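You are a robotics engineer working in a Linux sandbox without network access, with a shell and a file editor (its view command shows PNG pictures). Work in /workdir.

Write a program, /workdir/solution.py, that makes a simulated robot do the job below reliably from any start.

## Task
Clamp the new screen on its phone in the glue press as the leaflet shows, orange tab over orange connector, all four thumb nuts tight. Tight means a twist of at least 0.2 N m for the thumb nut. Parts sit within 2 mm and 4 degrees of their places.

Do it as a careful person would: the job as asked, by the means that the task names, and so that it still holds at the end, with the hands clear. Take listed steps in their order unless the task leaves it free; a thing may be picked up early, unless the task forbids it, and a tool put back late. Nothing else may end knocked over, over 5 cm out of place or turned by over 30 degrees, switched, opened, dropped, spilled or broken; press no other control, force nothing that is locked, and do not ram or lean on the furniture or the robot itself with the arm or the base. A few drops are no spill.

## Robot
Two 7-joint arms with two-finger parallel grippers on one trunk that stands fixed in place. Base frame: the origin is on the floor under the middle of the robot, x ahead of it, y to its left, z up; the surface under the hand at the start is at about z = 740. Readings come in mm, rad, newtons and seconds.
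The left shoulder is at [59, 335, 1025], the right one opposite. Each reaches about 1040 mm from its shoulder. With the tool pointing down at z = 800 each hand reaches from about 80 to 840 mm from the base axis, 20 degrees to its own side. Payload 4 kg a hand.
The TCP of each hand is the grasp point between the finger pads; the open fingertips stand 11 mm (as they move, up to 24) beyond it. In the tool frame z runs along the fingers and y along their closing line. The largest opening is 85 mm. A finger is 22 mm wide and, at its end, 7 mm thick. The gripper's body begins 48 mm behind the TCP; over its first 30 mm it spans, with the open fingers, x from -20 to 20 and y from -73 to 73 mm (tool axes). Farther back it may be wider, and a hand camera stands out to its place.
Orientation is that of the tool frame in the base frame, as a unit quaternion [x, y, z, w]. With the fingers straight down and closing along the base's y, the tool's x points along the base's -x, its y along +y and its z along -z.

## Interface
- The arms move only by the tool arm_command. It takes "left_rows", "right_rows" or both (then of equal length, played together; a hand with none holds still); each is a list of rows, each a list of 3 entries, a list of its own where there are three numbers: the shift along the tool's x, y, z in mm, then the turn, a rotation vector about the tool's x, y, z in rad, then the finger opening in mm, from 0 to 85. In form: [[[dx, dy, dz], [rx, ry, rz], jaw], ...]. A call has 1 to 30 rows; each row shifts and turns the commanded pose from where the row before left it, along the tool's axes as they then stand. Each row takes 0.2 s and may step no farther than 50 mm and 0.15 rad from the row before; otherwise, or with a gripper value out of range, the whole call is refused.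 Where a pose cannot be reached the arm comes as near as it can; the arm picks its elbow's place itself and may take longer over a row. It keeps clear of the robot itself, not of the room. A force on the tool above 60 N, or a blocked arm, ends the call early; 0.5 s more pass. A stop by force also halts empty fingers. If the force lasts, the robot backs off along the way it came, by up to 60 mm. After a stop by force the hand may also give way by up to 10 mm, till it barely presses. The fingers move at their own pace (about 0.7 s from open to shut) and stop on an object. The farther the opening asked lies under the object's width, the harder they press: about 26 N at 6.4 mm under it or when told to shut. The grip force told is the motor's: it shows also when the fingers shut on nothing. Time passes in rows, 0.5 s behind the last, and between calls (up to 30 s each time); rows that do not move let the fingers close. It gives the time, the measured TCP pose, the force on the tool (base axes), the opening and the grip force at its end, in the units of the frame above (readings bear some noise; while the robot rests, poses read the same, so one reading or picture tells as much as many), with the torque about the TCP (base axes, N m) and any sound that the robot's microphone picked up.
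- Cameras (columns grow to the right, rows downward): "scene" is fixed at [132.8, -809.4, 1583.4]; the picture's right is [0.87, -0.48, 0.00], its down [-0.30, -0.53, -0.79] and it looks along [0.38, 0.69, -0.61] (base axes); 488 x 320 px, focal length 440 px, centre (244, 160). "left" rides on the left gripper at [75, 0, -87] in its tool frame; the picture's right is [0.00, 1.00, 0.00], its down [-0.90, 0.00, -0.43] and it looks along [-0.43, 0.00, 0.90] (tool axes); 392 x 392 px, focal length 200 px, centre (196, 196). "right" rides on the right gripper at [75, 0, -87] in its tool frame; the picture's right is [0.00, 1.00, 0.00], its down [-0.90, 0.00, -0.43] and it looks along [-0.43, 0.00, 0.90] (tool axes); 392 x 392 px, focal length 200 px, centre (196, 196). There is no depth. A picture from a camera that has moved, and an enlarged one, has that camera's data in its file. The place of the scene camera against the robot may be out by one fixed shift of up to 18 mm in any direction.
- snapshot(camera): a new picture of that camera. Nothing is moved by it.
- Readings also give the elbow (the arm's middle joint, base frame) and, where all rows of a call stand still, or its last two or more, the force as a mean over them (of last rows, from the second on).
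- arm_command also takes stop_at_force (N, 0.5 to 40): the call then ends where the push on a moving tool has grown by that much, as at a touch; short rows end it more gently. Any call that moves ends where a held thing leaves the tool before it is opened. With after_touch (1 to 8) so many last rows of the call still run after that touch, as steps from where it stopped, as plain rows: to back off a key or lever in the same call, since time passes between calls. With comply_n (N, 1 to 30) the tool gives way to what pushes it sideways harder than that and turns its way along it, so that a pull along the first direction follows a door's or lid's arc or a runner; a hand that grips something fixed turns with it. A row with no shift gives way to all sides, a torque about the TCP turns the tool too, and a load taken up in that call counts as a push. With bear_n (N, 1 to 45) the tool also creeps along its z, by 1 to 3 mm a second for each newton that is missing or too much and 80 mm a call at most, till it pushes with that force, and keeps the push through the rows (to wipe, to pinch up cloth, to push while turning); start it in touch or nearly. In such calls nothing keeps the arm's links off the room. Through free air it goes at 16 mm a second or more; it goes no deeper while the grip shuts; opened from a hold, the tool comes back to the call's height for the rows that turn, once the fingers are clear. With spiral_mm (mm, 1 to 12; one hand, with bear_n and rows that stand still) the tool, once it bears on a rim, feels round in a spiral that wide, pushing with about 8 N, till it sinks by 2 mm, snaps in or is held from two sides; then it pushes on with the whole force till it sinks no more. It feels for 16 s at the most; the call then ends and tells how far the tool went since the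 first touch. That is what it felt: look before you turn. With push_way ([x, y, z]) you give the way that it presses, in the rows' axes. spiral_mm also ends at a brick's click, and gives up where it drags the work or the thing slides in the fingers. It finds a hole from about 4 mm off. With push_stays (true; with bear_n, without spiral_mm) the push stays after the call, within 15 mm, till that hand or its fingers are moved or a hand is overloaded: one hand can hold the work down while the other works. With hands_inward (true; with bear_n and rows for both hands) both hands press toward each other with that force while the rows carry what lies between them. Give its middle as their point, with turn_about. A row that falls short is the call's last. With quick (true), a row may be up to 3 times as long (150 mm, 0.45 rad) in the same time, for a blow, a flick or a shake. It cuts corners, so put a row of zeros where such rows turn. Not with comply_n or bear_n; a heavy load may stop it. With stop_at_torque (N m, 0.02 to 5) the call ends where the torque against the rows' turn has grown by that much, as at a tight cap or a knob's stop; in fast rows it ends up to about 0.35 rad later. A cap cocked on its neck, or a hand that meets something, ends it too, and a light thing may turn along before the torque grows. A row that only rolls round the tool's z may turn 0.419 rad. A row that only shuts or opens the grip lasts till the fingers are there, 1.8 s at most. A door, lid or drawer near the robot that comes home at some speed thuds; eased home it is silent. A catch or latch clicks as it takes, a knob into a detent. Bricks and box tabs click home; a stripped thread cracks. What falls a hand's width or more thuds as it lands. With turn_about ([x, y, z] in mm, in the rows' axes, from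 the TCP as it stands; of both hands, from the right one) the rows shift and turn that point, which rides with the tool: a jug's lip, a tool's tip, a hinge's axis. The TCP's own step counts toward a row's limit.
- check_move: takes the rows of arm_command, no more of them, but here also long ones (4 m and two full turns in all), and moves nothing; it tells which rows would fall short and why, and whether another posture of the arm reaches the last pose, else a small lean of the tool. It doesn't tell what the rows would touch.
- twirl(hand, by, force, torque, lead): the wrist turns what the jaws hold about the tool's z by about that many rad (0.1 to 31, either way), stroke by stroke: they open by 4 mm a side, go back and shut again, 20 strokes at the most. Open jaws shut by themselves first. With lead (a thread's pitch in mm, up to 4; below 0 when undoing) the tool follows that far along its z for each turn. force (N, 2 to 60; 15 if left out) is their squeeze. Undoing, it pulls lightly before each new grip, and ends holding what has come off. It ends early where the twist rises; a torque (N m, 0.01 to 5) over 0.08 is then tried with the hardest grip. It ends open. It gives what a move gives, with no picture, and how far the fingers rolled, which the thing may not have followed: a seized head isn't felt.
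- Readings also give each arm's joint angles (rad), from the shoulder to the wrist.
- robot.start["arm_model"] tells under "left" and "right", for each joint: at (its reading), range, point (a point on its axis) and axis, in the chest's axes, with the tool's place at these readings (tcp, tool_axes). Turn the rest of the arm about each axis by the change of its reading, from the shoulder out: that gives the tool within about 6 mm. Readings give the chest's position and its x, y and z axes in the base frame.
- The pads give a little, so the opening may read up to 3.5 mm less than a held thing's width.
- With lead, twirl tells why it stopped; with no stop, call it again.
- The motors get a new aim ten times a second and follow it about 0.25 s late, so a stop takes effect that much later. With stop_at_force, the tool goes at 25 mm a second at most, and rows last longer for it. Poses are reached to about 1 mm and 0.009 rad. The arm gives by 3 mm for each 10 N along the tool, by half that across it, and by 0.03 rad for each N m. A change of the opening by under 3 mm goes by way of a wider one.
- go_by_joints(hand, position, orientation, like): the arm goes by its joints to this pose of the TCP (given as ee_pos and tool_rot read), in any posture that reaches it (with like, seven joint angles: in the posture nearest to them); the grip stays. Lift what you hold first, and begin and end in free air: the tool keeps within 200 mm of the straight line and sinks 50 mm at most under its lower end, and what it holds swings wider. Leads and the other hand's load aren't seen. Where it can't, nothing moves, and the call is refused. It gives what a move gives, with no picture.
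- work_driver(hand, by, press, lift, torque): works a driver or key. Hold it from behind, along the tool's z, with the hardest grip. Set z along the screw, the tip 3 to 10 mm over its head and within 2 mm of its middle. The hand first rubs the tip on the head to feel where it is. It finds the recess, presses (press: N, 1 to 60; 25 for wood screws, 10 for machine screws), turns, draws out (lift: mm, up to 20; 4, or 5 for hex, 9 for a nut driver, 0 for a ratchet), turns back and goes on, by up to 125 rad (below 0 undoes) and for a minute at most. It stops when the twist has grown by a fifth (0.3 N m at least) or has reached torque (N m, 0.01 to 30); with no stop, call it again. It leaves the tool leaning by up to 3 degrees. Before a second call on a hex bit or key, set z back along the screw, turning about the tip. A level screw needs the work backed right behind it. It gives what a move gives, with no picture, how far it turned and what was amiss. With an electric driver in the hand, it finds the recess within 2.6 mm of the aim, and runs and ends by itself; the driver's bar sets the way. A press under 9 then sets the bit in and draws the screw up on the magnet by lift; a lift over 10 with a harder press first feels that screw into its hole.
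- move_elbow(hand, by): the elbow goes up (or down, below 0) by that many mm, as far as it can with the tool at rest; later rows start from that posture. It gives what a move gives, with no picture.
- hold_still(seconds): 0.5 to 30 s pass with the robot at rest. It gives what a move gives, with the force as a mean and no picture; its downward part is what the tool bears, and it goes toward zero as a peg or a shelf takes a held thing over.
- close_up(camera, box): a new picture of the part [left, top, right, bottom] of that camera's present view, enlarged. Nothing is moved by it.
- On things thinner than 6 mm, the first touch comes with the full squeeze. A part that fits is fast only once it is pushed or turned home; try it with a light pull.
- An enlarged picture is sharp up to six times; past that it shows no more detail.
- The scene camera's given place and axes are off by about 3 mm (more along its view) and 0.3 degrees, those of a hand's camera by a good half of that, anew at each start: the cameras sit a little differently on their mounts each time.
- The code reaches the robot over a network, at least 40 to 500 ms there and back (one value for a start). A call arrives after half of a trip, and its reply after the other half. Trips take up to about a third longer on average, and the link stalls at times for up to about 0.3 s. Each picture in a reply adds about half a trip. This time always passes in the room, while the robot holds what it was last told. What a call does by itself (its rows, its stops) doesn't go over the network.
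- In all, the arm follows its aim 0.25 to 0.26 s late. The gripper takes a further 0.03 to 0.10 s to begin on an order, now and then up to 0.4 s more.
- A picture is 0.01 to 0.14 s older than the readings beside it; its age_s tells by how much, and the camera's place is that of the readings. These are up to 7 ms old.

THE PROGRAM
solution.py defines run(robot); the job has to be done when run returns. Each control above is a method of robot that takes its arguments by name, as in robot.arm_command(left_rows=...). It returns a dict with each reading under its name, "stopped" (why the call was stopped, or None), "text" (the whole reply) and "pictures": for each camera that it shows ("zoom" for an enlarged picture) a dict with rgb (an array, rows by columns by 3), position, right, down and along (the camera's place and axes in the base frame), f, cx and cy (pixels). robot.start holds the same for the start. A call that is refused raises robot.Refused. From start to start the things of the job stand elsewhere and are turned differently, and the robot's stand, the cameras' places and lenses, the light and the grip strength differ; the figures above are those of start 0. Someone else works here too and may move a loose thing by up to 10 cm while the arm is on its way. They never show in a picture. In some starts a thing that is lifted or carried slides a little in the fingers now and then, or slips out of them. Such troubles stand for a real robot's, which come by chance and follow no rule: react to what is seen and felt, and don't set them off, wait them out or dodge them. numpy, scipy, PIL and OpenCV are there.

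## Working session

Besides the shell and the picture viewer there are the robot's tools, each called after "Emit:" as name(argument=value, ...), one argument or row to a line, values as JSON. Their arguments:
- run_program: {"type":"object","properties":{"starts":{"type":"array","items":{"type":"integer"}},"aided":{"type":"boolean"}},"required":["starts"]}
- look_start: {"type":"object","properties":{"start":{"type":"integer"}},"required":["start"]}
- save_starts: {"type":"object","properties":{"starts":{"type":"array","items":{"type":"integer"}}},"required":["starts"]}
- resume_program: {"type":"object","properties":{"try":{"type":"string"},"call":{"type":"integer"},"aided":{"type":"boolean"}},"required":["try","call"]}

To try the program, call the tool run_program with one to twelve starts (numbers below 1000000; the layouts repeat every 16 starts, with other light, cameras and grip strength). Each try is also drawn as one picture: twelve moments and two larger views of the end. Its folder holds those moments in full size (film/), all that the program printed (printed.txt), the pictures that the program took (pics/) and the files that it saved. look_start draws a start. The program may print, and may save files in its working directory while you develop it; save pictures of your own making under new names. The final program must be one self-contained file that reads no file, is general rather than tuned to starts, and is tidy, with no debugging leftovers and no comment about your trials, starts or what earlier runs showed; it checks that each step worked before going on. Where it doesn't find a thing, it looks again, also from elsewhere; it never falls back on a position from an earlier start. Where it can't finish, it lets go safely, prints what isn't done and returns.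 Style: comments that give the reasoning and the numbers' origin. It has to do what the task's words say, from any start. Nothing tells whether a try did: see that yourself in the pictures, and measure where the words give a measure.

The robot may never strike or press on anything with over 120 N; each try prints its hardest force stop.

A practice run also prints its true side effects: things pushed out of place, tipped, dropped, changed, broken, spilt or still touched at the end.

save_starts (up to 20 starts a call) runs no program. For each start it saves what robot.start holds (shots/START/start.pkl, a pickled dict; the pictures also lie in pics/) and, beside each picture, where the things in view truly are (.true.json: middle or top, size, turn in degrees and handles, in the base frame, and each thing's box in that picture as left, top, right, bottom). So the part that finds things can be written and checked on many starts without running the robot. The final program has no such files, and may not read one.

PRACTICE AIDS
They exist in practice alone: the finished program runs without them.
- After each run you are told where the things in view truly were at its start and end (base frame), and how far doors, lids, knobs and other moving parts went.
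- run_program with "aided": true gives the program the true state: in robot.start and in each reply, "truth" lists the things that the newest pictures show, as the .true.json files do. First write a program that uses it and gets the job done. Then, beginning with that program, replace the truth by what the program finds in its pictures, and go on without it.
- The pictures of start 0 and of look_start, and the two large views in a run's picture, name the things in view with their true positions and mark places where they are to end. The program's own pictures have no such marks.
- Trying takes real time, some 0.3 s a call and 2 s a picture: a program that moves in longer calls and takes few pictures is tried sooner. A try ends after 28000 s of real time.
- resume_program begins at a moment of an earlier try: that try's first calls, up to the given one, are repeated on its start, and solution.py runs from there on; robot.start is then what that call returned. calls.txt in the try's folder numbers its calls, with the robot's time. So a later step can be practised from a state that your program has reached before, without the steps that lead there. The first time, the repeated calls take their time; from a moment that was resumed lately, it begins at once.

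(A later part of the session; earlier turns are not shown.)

Emit:
run_program(
  starts=[110,111,112,113,114,115,116,117,118,119,120,121],
)

```text
start 110: the program ran to its end; ended at 1363 s after 842 calls; force stops 0; side effects: none; picture: runs/030_start110/film.png
truly, at the start (base frame, mm): phone mould middle [746.0, 389.0, 749.0], turned 22.0 degrees; open phone middle [601.0, 307.0, 757.0], turned -83.0 degrees; replacement screen middle [511.0, 297.0, 754.0], turned -83.0 degrees; pressure pad middle [736.0, 53.0, 744.0], turned 87.0 degrees; press plate middle [680.0, -162.0, 756.0], turned 80.0 degrees; rubber buffer middle [480.0, -137.0, 745.0], turned -121.0 degrees; rubber buffer middle [433.0, 64.0, 745.0], turned -35.0 degrees; rubber buffer middle [440.0, -181.0, 745.0], turned 46.0 degrees; rubber buffer middle [438.0, -326.0, 745.0], turned -2.0 degrees; thumb nut middle [602.0, 170.0, 747.0], turned 134.0 degrees; thumb nut middle [494.0, 21.0, 747.0], turned -39.0 degrees; thumb nut middle [496.0, -78.0, 747.0], turned -37.0 degrees; thumb nut middle [603.0, -306.0, 747.0], turned 142.0 degrees; screen parts board middle [601.0, 307.0, 746.0], turned -83.0 degrees
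truly, at the end (base frame, mm): phone mould middle [625.0, 50.0, 757.0], turned -90.0 degrees; open phone middle [625.0, 50.0, 762.0], turned -90.0 degrees; replacement screen middle [625.0, 50.0, 766.0], turned -90.0 degrees; pressure pad middle [625.0, 50.0, 772.0], turned 90.0 degrees; press plate middle [626.0, 51.0, 793.0], turned 90.0 degrees; rubber buffer middle [673.0, 94.0, 790.0], turned -87.0 degrees; rubber buffer middle [579.0, 94.0, 790.0], turned -91.0 degrees; rubber buffer middle [672.0, 6.0, 790.0], turned 75.0 degrees; thumb nut middle [672.0, 94.0, 802.0], turned -158.0 degrees; thumb nut middle [578.0, 94.0, 802.0], turned -24.0 degrees; thumb nut middle [578.0, 6.0, 802.0], turned 29.0 degrees; screen parts board middle [601.0, 307.0, 746.0], turned -83.0 degrees; loan phone middle [678.0, -475.0, 814.0], turned -90.0 degrees; loan phone middle [726.0, -475.0, 814.0], turned -90.0 degrees
set the nuts on the studs: the thumb nut has been moved
The screen is clamped on its phone, with all four thumb nuts tight.

start 111: the program ran to its end; ended at 1427 s after 732 calls; force stops 0; side effects: none; picture: runs/030_start111/film.png
truly, at the start (base frame, mm): phone mould middle [764.0, 362.0, 751.0], turned 113.0 degrees; open phone middle [635.0, 360.0, 757.0], turned -87.0 degrees; replacement screen middle [545.0, 355.0, 754.0], turned -87.0 degrees; pressure pad middle [531.0, 52.0, 744.0], turned -106.0 degrees; press plate middle [749.0, -123.0, 756.0], turned -75.0 degrees; rubber buffer middle [816.0, 56.0, 745.0], turned 11.0 degrees; rubber buffer middle [520.0, 198.0, 745.0], turned 12.0 degrees; rubber buffer middle [624.0, -31.0, 745.0], turned 93.0 degrees; rubber buffer middle [488.0, -152.0, 745.0],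 turned 151.0 degrees; thumb nut middle [469.0, 194.0, 747.0], turned 115.0 degrees; thumb nut middle [683.0, -252.0, 747.0], turned -162.0 degrees; thumb nut middle [616.0, -74.0, 747.0], turned 72.0 degrees; thumb nut middle [592.0, -243.0, 747.0], turned -128.0 degrees; screen parts board middle [635.0, 360.0, 746.0], turned -87.0 degrees
truly, at the end (base frame, mm): phone mould middle [675.0, 100.0, 757.0], turned 90.0 degrees; open phone middle [675.0, 100.0, 762.0], turned -90.0 degrees; replacement screen middle [675.0, 100.0, 766.0], turned -90.0 degrees; pressure pad middle [675.0, 100.0, 772.0], turned -90.0 degrees; press plate middle [676.0, 101.0, 793.0], turned -90.0 degrees; rubber buffer middle [627.0, 56.0, 790.0], turned 44.0 degrees; rubber buffer middle [722.0, 143.0, 790.0], turned 25.0 degrees; rubber buffer middle [722.0, 55.0, 790.0], turned 90.0 degrees; thumb nut middle [722.0, 144.0, 802.0], turned 168.0 degrees; thumb nut middle [628.0, 144.0, 802.0], turned -50.0 degrees; thumb nut middle [722.0, 56.0, 802.0], turned 157.0 degrees; thumb nut middle [628.0, 56.0, 802.0], turned 16.0 degrees; screen parts board middle [635.0, 360.0, 746.0], turned -87.0 degrees; loan phone middle [728.0, -425.0, 814.0], turned -90.0 degrees
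put the plate on the studs: the press plate has been moved
The screen is clamped on its phone, with all four thumb nuts tight.

start 112: the program ran to its end; ended at 1418 s after 781 calls; force stops 0; side effects: none; picture: runs/030_start112/film.png
truly, at the start (base frame, mm): phone mould middle [782.0, 179.0, 748.0], turned -89.0 degrees; open phone middle [640.0, 315.0, 757.0], turned -90.0 degrees; replacement screen middle [550.0, 316.0, 754.0], turned -90.0 degrees; pressure pad middle [549.0, 129.0, 744.0], turned 171.0 degrees; press plate middle [683.0, -119.0, 756.0], turned -100.0 degrees; rubber buffer middle [592.0, -8.0, 745.0], turned -31.0 degrees; rubber buffer middle [546.0, 4.0, 745.0], turned 49.0 degrees; rubber buffer middle [646.0, -223.0, 745.0], turned 11.0 degrees; rubber buffer middle [541.0, 57.0, 745.0], turned 112.0 degrees; thumb nut middle [477.0, 202.0, 747.0], turned 96.0 degrees; thumb nut middle [641.0, 201.0, 747.0], turned -168.0 degrees; thumb nut middle [487.0, -241.0, 747.0], turned 176.0 degrees; thumb nut middle [671.0, -5.0, 747.0], turned -110.0 degrees; loan phone middle [728.0, -425.0, 814.0], turned -90.0 degrees; screen parts board middle [640.0, 315.0, 746.0], turned -90.0 degrees; loan phone middle [776.0, -425.0, 814.0], turned -90.0 degrees
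truly, at the end (base frame, mm): phone mould middle [675.0, 100.0, 757.0], turned -90.0 degrees; open phone middle [675.0, 100.0, 762.0], turned -90.0 degrees; replacement screen middle [675.0, 100.0, 766.0], turned -90.0 degrees; pressure pad middle [675.0, 100.0, 772.0], turned 90.0 degrees; press plate middle [676.0, 100.0, 793.0], turned -90.0 degrees; rubber buffer middle [629.0, 144.0, 790.0], turned -19.0 degrees; rubber buffer middle [722.0, 55.0, 790.0], turned 46.0 degrees; rubber buffer middle [723.0, 144.0, 790.0], turned 128.0 degrees; thumb nut middle [722.0, 144.0, 802.0], turned 177.0 degrees; thumb nut middle [628.0, 144.0, 802.0], turned 17.0 degrees; thumb nut middle [628.0, 56.0, 802.0], turned -78.0 degrees; thumb nut middle [722.0, 56.0, 802.0], turned 69.0 degrees; screen parts board middle [640.0, 315.0, 746.0], turned -90.0 degrees; loan phone middle [728.0, -425.0, 814.0], turned -90.0 degrees
The screen is clamped on its phone, with all four thumb nuts tight.

start 113: the program ran to its end; ended at 1217 s after 643 calls; force stops 0; side effects: none; picture: runs/030_start113/film.png
truly, at the start (base frame, mm): phone mould middle [702.0, 378.0, 751.0], turned 98.0 degrees; open phone middle [582.0, 383.0, 757.0], turned -81.0 degrees; replacement screen middle [493.0, 369.0, 754.0], turned -81.0 degrees; pressure pad middle [481.0, 99.0, 744.0], turned -24.0 degrees; press plate middle [679.0, -14.0, 756.0], turned 94.0 degrees; rubber buffer middle [453.0, 212.0, 745.0], turned 87.0 degrees; rubber buffer middle [557.0, -171.0, 745.0], turned 116.0 degrees; rubber buffer middle [715.0, -140.0, 745.0], turned 29.0 degrees; rubber buffer middle [605.0, -129.0, 745.0], turned 14.0 degrees; thumb nut middle [478.0, -189.0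, 747.0], turned 26.0 degrees; thumb nut middle [714.0, 178.0, 747.0], turned -127.0 degrees; thumb nut middle [557.0, -103.0, 747.0], turned -16.0 degrees; thumb nut middle [490.0, -91.0, 747.0], turned -177.0 degrees; screen parts board middle [582.0, 383.0, 746.0], turned -81.0 degrees; loan phone middle [678.0, -375.0, 814.0], turned -90.0 degrees; loan phone middle [726.0, -375.0, 814.0], turned -90.0 degrees
truly, at the end (base frame, mm): phone mould middle [625.0, 150.0, 757.0], turned 90.0 degrees; open phone middle [626.0, 150.0, 762.0], turned -90.0 degrees; replacement screen middle [626.0, 150.0, 766.0], turned -90.0 degrees; pressure pad middle [626.0, 150.0, 772.0], turned -90.0 degrees; press plate middle [625.0, 150.0, 793.0], turned 90.0 degrees; rubber buffer middle [672.0, 194.0, 790.0], turned 104.0 degrees; rubber buffer middle [578.0, 107.0, 790.0], turned 111.0 degrees; rubber buffer middle [672.0, 106.0, 790.0], turned 43.0 degrees; thumb nut middle [672.0, 194.0, 802.0], turned 88.0 degrees; thumb nut middle [578.0, 194.0, 802.0], turned 95.0 degrees; thumb nut middle [672.0, 106.0, 802.0], turned -72.0 degrees; screen parts board middle [582.0, 383.0, 746.0], turned -81.0 degrees; loan phone middle [678.0, -375.0, 814.0], turned -90.0 degrees; charging adapter middle [690.0, -530.0, 752.0], turned -90.0 degrees; loan phone middle [726.0, -375.0, 814.0], turned -90.0 degrees
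The screen is clamped on its phone, with all four thumb nuts tight.

start 114: the program ran to its end; ended at 1257 s after 751 calls; force stops 0; side effects: none; picture: runs/030_start114/film.png
truly, at the start (base frame, mm): phone mould middle [538.0, 186.0, 745.0], turned 161.0 degrees; open phone middle [653.0, 343.0, 757.0], turned -99.0 degrees; replacement screen middle [564.0, 357.0, 754.0], turned -99.0 degrees; pressure pad middle [497.0, 66.0, 744.0], turned 77.0 degrees; press plate middle [737.0, -134.0, 756.0], turned -61.0 degrees; rubber buffer middle [787.0, 72.0, 745.0], turned 71.0 degrees; rubber buffer middle [503.0, -152.0, 745.0], turned 96.0 degrees; rubber buffer middle [587.0, -72.0, 745.0], turned 147.0 degrees; rubber buffer middle [599.0, -205.0, 745.0], turned 146.0 degrees; thumb nut middle [770.0, 117.0, 747.0], turned 91.0 degrees; thumb nut middle [607.0, 0.0, 747.0], turned 136.0 degrees; thumb nut middle [503.0, -103.0, 747.0], turned 35.0 degrees; thumb nut middle [608.0, -131.0, 747.0], turned -92.0 degrees
truly, at the end (base frame, mm): phone mould middle [675.0, 100.0, 757.0], turned 90.0 degrees; open phone middle [675.0, 100.0, 762.0], turned -90.0 degrees; replacement screen middle [676.0, 100.0, 766.0], turned -90.0 degrees; pressure pad middle [676.0, 99.0, 772.0], turned 90.0 degrees; press plate middle [676.0, 101.0, 793.0], turned -90.0 degrees; rubber buffer middle [629.0, 56.0, 790.0], turned 41.0 degrees; rubber buffer middle [722.0, 144.0, 790.0], turned 36.0 degrees; rubber buffer middle [722.0, 56.0, 790.0], turned 129.0 degrees; rubber buffer middle [628.0, 145.0, 790.0], turned 101.0 degrees; thumb nut middle [628.0, 56.0, 802.0], turned -177.0 degrees; thumb nut middle [722.0, 144.0, 802.0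], turned 168.0 degrees; thumb nut middle [722.0, 56.0, 802.0], turned 135.0 degrees; thumb nut middle [628.0, 144.0, 802.0], turned 0.0 degrees; screen parts board middle [653.0, 343.0, 746.0], turned -99.0 degrees; loan phone middle [728.0, -425.0, 814.0], turned -90.0 degrees
put the buffers on the studs: the rubber buffer has been moved
The screen is clamped on its phone, with all four thumb nuts tight.

start 115: the program ran to its end; ended at 1238 s after 743 calls; force stops 0; side effects: none; picture: runs/030_start115/film.png
truly, at the start (base frame, mm): phone mould middle [698.0, 438.0, 750.0], turned -176.0 degrees; open phone middle [557.0, 364.0, 757.0], turned -95.0 degrees; replacement screen middle [467.0, 372.0, 754.0], turned -95.0 degrees; pressure pad middle [493.0, 178.0, 744.0], turned -132.0 degrees; press plate middle [723.0, -200.0, 756.0], turned -69.0 degrees; rubber buffer middle [531.0, -52.0, 745.0], turned -17.0 degrees; rubber buffer middle [698.0, 190.0, 745.0], turned -103.0 degrees; rubber buffer middle [437.0, -216.0, 745.0], turned 77.0 degrees; rubber buffer middle [614.0, -39.0, 745.0], turned -69.0 degrees; thumb nut middle [733.0, 77.0, 747.0], turned -4.0 degrees; thumb nut middle [701.0, -22.0, 747.0], turned -49.0 degrees; thumb nut middle [584.0, -121.0, 747.0], turned -145.0 degrees; thumb nut middle [538.0, -176.0, 747.0], turned -47.0 degrees; screen parts board middle [557.0, 364.0, 746.0], turned -95.0 degrees
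truly, at the end (base frame, mm): phone mould middle [625.0, 100.0, 757.0], turned 90.0 degrees; open phone middle [625.0, 100.0, 762.0], turned -90.0 degrees; replacement screen middle [625.0, 99.0, 766.0], turned -90.0 degrees; pressure pad middle [625.0, 99.0, 772.0], turned -90.0 degrees; press plate middle [626.0, 100.0, 793.0], turned -90.0 degrees; rubber buffer middle [579.0, 144.0, 790.0], turned 27.0 degrees; rubber buffer middle [672.0, 143.0, 790.0], turned -40.0 degrees; thumb nut middle [578.0, 144.0, 802.0], turned -106.0 degrees; thumb nut middle [578.0, 56.0, 802.0], turned 164.0 degrees; thumb nut middle [672.0, 144.0, 802.0], turned -36.0 degrees; thumb nut middle [672.0, 56.0, 802.0], turned 50.0 degrees; screen parts board middle [557.0, 364.0, 746.0], turned -95.0 degrees; loan phone middle [678.0, -425.0, 814.0], turned -90.0 degrees; loan phone middle [726.0, -425.0, 814.0], turned -90.0 degrees; charging adapter middle [690.0, -580.0, 752.0], turned -90.0 degrees
put the plate on the studs: the right arm was stopped in row 1 (right hand): the held thing left the tool; the commanded pose is now the measured one
The screen is clamped on its phone, with all four thumb nuts tight.

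start 116: the program ran to its end; ended at 1438 s after 895 calls; force stops 0; side effects: none; picture: runs/030_start116/film.png
truly, at the start (base frame, mm): phone mould middle [678.0, 367.0, 750.0], turned -105.0 degrees; open phone middle [595.0, 254.0, 757.0], turned -75.0 degrees; replacement screen middle [508.0, 230.0, 754.0], turned -75.0 degrees; pressure pad middle [448.0, -70.0, 744.0], turned 92.0 degrees; press plate middle [617.0, -174.0, 756.0], turned -89.0 degrees; rubber buffer middle [449.0, -216.0, 745.0], turned -180.0 degrees; rubber buffer middle [723.0, -179.0, 745.0], turned 147.0 degrees; rubber buffer middle [477.0, 30.0, 745.0], turned 31.0 degrees; rubber buffer middle [704.0, 38.0, 745.0], turned -74.0 degrees; thumb nut middle [728.0, 83.0, 747.0], turned -121.0 degrees; thumb nut middle [469.0, -281.0, 747.0], turned -111.0 degrees; thumb nut middle [512.0, -26.0, 747.0], turned -167.0 degrees; thumb nut middle [522.0, -288.0, 747.0], turned -157.0 degrees; screen parts board middle [595.0, 254.0, 746.0], turned -75.0 degrees; loan phone middle [678.0, -475.0, 814.0], turned -90.0 degrees; phone holder middle [750.0, -475.0, 757.0], turned -90.0 degrees
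truly, at the end (base frame, mm): phone mould middle [625.0, 50.0, 757.0], turned -90.0 degrees; open phone middle [625.0, 49.0, 762.0], turned -90.0 degrees; replacement screen middle [625.0, 49.0, 766.0], turned -90.0 degrees; pressure pad middle [626.0, 49.0, 772.0], turned 90.0 degrees; press plate middle [626.0, 50.0, 793.0], turned -90.0 degrees; rubber buffer middle [578.0, 93.0, 790.0], turned 171.0 degrees; rubber buffer middle [673.0, 93.0, 790.0], turned 44.0 degrees; rubber buffer middle [578.0, 5.0, 790.0], turned -101.0 degrees; thumb nut middle [578.0, 94.0, 802.0], turned 114.0 degrees; thumb nut middle [672.0, 6.0, 802.0], turned -63.0 degrees; thumb nut middle [672.0, 94.0, 802.0], turned -73.0 degrees; thumb nut middle [578.0, 6.0, 802.0], turned -100.0 degrees; screen parts board middle [595.0, 254.0, 746.0], turned -75.0 degrees; loan phone middle [678.0, -475.0, 814.0], turned -90.0 degrees; loan phone middle [726.0, -475.0, 814.0], turned -90.0 degrees
put the mould into the press: the left arm was stopped in row 2 (left hand): the held thing left the tool; the commanded pose is now the measured one
The screen is clamped on its phone, with all four thumb nuts tight.

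start 117: the program ran to its end; ended at 1690 s after 936 calls; force stops 0; side effects: none; picture: runs/030_start117/film.png
truly, at the start (base frame, mm): phone mould middle [770.0, 280.0, 751.0], turned -114.0 degrees; open phone middle [668.0, 286.0, 757.0], turned -79.0 degrees; replacement screen middle [580.0, 268.0, 754.0], turned -79.0 degrees; pressure pad middle [600.0, -16.0, 744.0], turned 69.0 degrees; press plate middle [668.0, -163.0, 756.0], turned -94.0 degrees; rubber buffer middle [811.0, 60.0, 745.0], turned -70.0 degrees; rubber buffer middle [574.0, -212.0, 745.0], turned -81.0 degrees; rubber buffer middle [608.0, 125.0, 745.0], turned -24.0 degrees; rubber buffer middle [527.0, -193.0, 745.0], turned -35.0 degrees; thumb nut middle [775.0, -211.0, 747.0], turned -156.0 degrees; thumb nut middle [554.0, -110.0, 747.0], turned -58.0 degrees; thumb nut middle [560.0, -256.0, 747.0], turned 23.0 degrees; thumb nut middle [672.0, -299.0, 747.0], turned 100.0 degrees; screen parts board middle [668.0, 286.0, 746.0], turned -79.0 degrees; loan phone middle [778.0, -475.0, 814.0], turned -90.0 degrees
truly, at the end (base frame, mm): phone mould middle [725.0, 50.0, 757.0], turned -90.0 degrees; open phone middle [726.0, 50.0, 762.0], turned -90.0 degrees; replacement screen middle [726.0, 49.0, 766.0], turned -90.0 degrees; pressure pad middle [726.0, 49.0, 772.0], turned 90.0 degrees; press plate middle [725.0, 49.0, 793.0], turned -90.0 degrees; rubber buffer middle [678.0, 93.0, 790.0], turned -123.0 degrees; rubber buffer middle [773.0, 94.0, 790.0], turned -29.0 degrees; thumb nut middle [772.0, 6.0, 802.0], turned -69.0 degrees; thumb nut middle [772.0, 94.0, 802.0], turned 62.0 degrees; thumb nut middle [678.0, 6.0, 802.0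], turned 103.0 degrees; thumb nut middle [678.0, 94.0, 802.0], turned -145.0 degrees; screen parts board middle [668.0, 286.0, 746.0], turned -79.0 degrees
The screen is clamped on its phone, with all four thumb nuts tight.

start 118: the program ran to its end; ended at 1297 s after 704 calls; force stops 0; side effects: none; picture: runs/030_start118/film.png
truly, at the start (base frame, mm): phone mould middle [706.0, 247.0, 751.0], turned 110.0 degrees; open phone middle [605.0, 304.0, 757.0], turned -96.0 degrees; replacement screen middle [515.0, 314.0, 754.0], turned -96.0 degrees; pressure pad middle [463.0, 108.0, 744.0], turned 112.0 degrees; press plate middle [645.0, -180.0, 756.0], turned -59.0 degrees; rubber buffer middle [622.0, 153.0, 745.0], turned 132.0 degrees; rubber buffer middle [492.0, -157.0, 745.0], turned -47.0 degrees; rubber buffer middle [760.0, -109.0, 745.0], turned -156.0 degrees; rubber buffer middle [449.0, -292.0, 745.0], turned 151.0 degrees; thumb nut middle [753.0, -10.0, 747.0], turned 162.0 degrees; thumb nut middle [753.0, 56.0, 747.0], turned 124.0 degrees; thumb nut middle [475.0, -29.0, 747.0], turned -96.0 degrees; thumb nut middle [527.0, -245.0, 747.0], turned 25.0 degrees; screen parts board middle [605.0, 304.0, 746.0], turned -96.0 degrees
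truly, at the end (base frame, mm): phone mould middle [625.0, 50.0, 757.0], turned 90.0 degrees; open phone middle [625.0, 50.0, 762.0], turned -90.0 degrees; replacement screen middle [625.0, 50.0, 766.0], turned -90.0 degrees; pressure pad middle [625.0, 51.0, 772.0], turned 90.0 degrees; press plate middle [624.0, 50.0, 793.0], turned -90.0 degrees; rubber buffer middle [671.0, 94.0, 790.0], turned -159.0 degrees; rubber buffer middle [578.0, 5.0, 790.0], turned -91.0 degrees; thumb nut middle [578.0, 6.0, 802.0], turned -112.0 degrees; thumb nut middle [578.0, 94.0, 802.0], turned -93.0 degrees; thumb nut middle [672.0, 94.0, 802.0], turned 9.0 degrees; thumb nut middle [672.0, 6.0, 802.0], turned 129.0 degrees; screen parts board middle [605.0, 304.0, 746.0], turned -96.0 degrees; loan phone middle [678.0, -475.0, 814.0], turned -90.0 degrees; loan phone middle [726.0, -475.0, 814.0], turned -90.0 degrees; charging adapter middle [690.0, -630.0, 752.0], turned -90.0 degrees
put the mould into the press: the left arm was stopped in row 3 (left hand): the held thing left the tool; the commanded pose is now the measured one
The screen is clamped on its phone, with all four thumb nuts tight.

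start 119: the program ran to its end; ended at 1159 s after 712 calls; force stops 0; side effects: none; picture: runs/030_start119/film.png
truly, at the start (base frame, mm): phone mould middle [739.0, 438.0, 750.0], turned -105.0 degrees; open phone middle [653.0, 348.0, 757.0], turned -94.0 degrees; replacement screen middle [563.0, 355.0, 754.0], turned -94.0 degrees; pressure pad middle [574.0, 181.0, 744.0], turned -86.0 degrees; press plate middle [779.0, -98.0, 756.0], turned 7.0 degrees; rubber buffer middle [740.0, 215.0, 745.0], turned 140.0 degrees; rubber buffer middle [672.0, -129.0, 745.0], turned -100.0 degrees; rubber buffer middle [622.0, -222.0, 745.0], turned -167.0 degrees; rubber buffer middle [581.0, -31.0, 745.0], turned 112.0 degrees; thumb nut middle [526.0, -167.0, 747.0], turned 87.0 degrees; thumb nut middle [757.0, 38.0, 747.0], turned 104.0 degrees; thumb nut middle [531.0, 25.0, 747.0], turned 179.0 degrees; thumb nut middle [757.0, -264.0, 747.0], turned 17.0 degrees; loan phone middle [728.0, -425.0, 814.0], turned -90.0 degrees; loan phone middle [776.0, -425.0, 814.0], turned -90.0 degrees; screen parts board middle [653.0, 348.0, 746.0], turned -94.0 degrees
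truly, at the end (base frame, mm): phone mould middle [675.0, 100.0, 757.0], turned -90.0 degrees; open phone middle [675.0, 100.0, 762.0], turned -90.0 degrees; replacement screen middle [675.0, 100.0, 766.0], turned -90.0 degrees; pressure pad middle [674.0, 100.0, 772.0], turned -90.0 degrees; press plate middle [676.0, 101.0, 793.0], turned 90.0 degrees; rubber buffer middle [722.0, 144.0, 790.0], turned -175.0 degrees; rubber buffer middle [628.0, 144.0, 790.0], turned -65.0 degrees; rubber buffer middle [628.0, 56.0, 790.0], turned 149.0 degrees; rubber buffer middle [721.0, 56.0, 790.0], turned 121.0 degrees; thumb nut middle [628.0, 144.0, 802.0], turned -162.0 degrees; thumb nut middle [628.0, 56.0, 802.0], turned -161.0 degrees; thumb nut middle [722.0, 144.0, 802.0], turned -93.0 degrees; thumb nut middle [722.0, 56.0, 802.0], turned 112.0 degrees; screen parts board middle [653.0, 348.0, 746.0], turned -94.0 degrees; loan phone middle [728.0, -425.0, 814.0], turned -90.0 degrees
The screen is clamped on its phone, with all four thumb nuts tight.

start 120: the program ran to its end; ended at 1146 s after 664 calls; force stops 0; side effects: none; picture: runs/030_start120/film.png
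truly, at the start (base frame, mm): phone mould middle [727.0, 323.0, 749.0], turned -14.0 degrees; open phone middle [552.0, 275.0, 757.0], turned -91.0 degrees; replacement screen middle [462.0, 276.0, 754.0], turned -91.0 degrees; pressure pad middle [532.0, -97.0, 744.0], turned -23.0 degrees; press plate middle [686.0, -183.0, 756.0], turned 96.0 degrees; rubber buffer middle [549.0, 77.0, 745.0], turned -99.0 degrees; rubber buffer middle [722.0, -35.0, 745.0], turned -161.0 degrees; rubber buffer middle [453.0, 41.0, 745.0], turned 132.0 degrees; rubber buffer middle [600.0, -288.0, 745.0], turned -109.0 degrees; thumb nut middle [478.0, -241.0, 747.0], turned -42.0 degrees; thumb nut middle [499.0, -174.0, 747.0], turned -104.0 degrees; thumb nut middle [653.0, -51.0, 747.0], turned -62.0 degrees; thumb nut middle [508.0, 24.0, 747.0], turned -41.0 degrees; screen parts board middle [552.0, 275.0, 746.0], turned -91.0 degrees; loan phone middle [678.0, -475.0, 814.0], turned -90.0 degrees; loan phone middle [726.0, -475.0, 814.0], turned -90.0 degrees
truly, at the end (base frame, mm): phone mould middle [625.0, 50.0, 757.0], turned -90.0 degrees; open phone middle [625.0, 50.0, 762.0], turned -90.0 degrees; replacement screen middle [625.0, 50.0, 766.0], turned -90.0 degrees; pressure pad middle [625.0, 50.0, 772.0], turned -90.0 degrees; press plate middle [626.0, 50.0, 793.0], turned 90.0 degrees; rubber buffer middle [671.0, 94.0, 790.0], turned -120.0 degrees; rubber buffer middle [578.0, 94.0, 790.0], turned -65.0 degrees; rubber buffer middle [672.0, 5.0, 790.0], turned 103.0 degrees; thumb nut middle [672.0, 6.0, 802.0], turned 73.0 degrees; thumb nut middle [578.0, 94.0, 802.0], turned 96.0 degrees; thumb nut middle [578.0, 6.0, 802.0], turned 159.0 degrees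; thumb nut middle [672.0, 94.0, 802.0], turned 49.0 degrees; screen parts board middle [552.0, 275.0, 746.0], turned -91.0 degrees
The screen is clamped on its phone, with all four thumb nuts tight.

start 121: the program ran to its end; ended at 1250 s after 715 calls; force stops 0; side effects: none; picture: runs/030_start121/film.png
truly, at the start (base frame, mm): phone mould middle [754.0, 262.0, 751.0], turned 73.0 degrees; open phone middle [640.0, 260.0, 757.0], turned -111.0 degrees; replacement screen middle [556.0, 292.0, 754.0], turned -111.0 degrees; pressure pad middle [511.0, 30.0, 744.0], turned -50.0 degrees; press plate middle [741.0, -158.0, 756.0], turned -95.0 degrees; rubber buffer middle [543.0, -145.0, 745.0], turned -6.0 degrees; rubber buffer middle [546.0, -186.0, 745.0], turned 102.0 degrees; rubber buffer middle [496.0, -116.0, 745.0], turned 38.0 degrees; rubber buffer middle [535.0, -96.0, 745.0], turned -76.0 degrees; thumb nut middle [761.0, -49.0, 747.0], turned 29.0 degrees; thumb nut middle [669.0, -266.0, 747.0], turned 16.0 degrees; thumb nut middle [609.0, -213.0, 747.0], turned 135.0 degrees; thumb nut middle [634.0, -130.0, 747.0], turned -113.0 degrees; screen parts board middle [640.0, 260.0, 746.0], turned -111.0 degrees; loan phone middle [728.0, -475.0, 814.0], turned -90.0 degrees; loan phone middle [776.0, -475.0, 814.0], turned -90.0 degrees
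truly, at the end (base frame, mm): phone mould middle [675.0, 50.0, 757.0], turned 90.0 degrees; open phone middle [675.0, 50.0, 762.0], turned -90.0 degrees; replacement screen middle [675.0, 51.0, 766.0], turned -90.0 degrees; pressure pad middle [676.0, 50.0, 772.0], turned -90.0 degrees; press plate middle [675.0, 51.0, 793.0], turned -90.0 degrees; rubber buffer middle [628.0, 94.0, 790.0], turned 15.0 degrees; rubber buffer middle [628.0, 6.0, 790.0], turned 67.0 degrees; rubber buffer middle [722.0, 94.0, 790.0], turned 8.0 degrees; thumb nut middle [628.0, 6.0, 802.0], turned -176.0 degrees; thumb nut middle [722.0, 6.0, 802.0], turned 114.0 degrees; thumb nut middle [628.0, 94.0, 802.0], turned -27.0 degrees; thumb nut middle [722.0, 94.0, 802.0], turned 9.0 degrees; screen parts board middle [640.0, 260.0, 746.0], turned -111.0 degrees; loan phone middle [728.0, -475.0, 814.0], turned -90.0 degrees
put the plate on the studs: the press plate has been moved
The screen is clamped on its phone, with all four thumb nuts tight.
```

View /workdir/runs/030_start110/film.png

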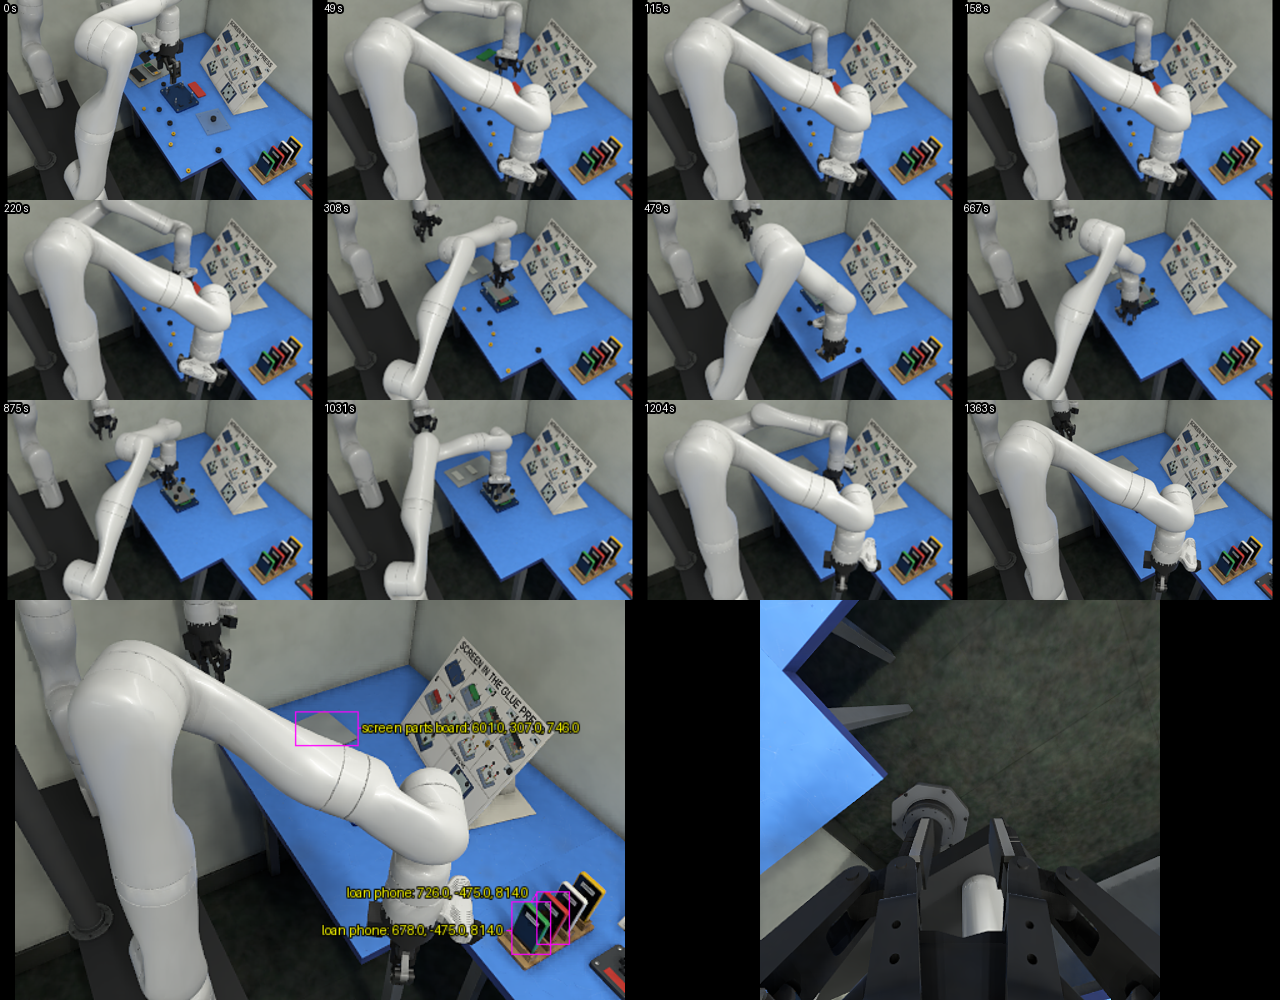

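```bash
cd /workdir; cp solution.py dev/final_030.py; ls runs/030_start110/film; ls runs/030_start110/pics | tail -8; ls runs/030_start113/pics | tail -8
```

```text
00_0s.png
01_49s.png
02_115s.png
03_158s.png
04_220s.png
05_308s.png
06_479s.png
07_667s.png
08_875s.png
09_1031s.png
10_1204s.png
11_1363s.png
559_zoom.json
559_zoom.png
616_zoom.json
616_zoom.png
670_zoom.json
670_zoom.png
737_zoom.json
737_zoom.png
446_zoom.json
446_zoom.png
496_zoom.json
496_zoom.png
537_zoom.json
537_zoom.png
587_zoom.json
587_zoom.png
```

```bash
cd /workdir; python3 - <<'E'
from PIL import Image
import glob
rows=[]
for r in ('030_start110','030_start113'):
    fs=sorted(glob.glob(f'runs/{r}/pics/*_zoom.png'),key=lambda f:int(f.split('/')[-1].split('_')[0]))[-4:]
    rows.append([Image.open(f).convert('RGB').resize((260,260)) for f in fs])
W=Image.new('RGB',(1040,520))
for j,row in enumerate(rows):
    for i,im in enumerate(row): W.paste(im,(260*i,260*j))
W.save('pics/nuts_030.png')
E
```

```text
(no output)
```

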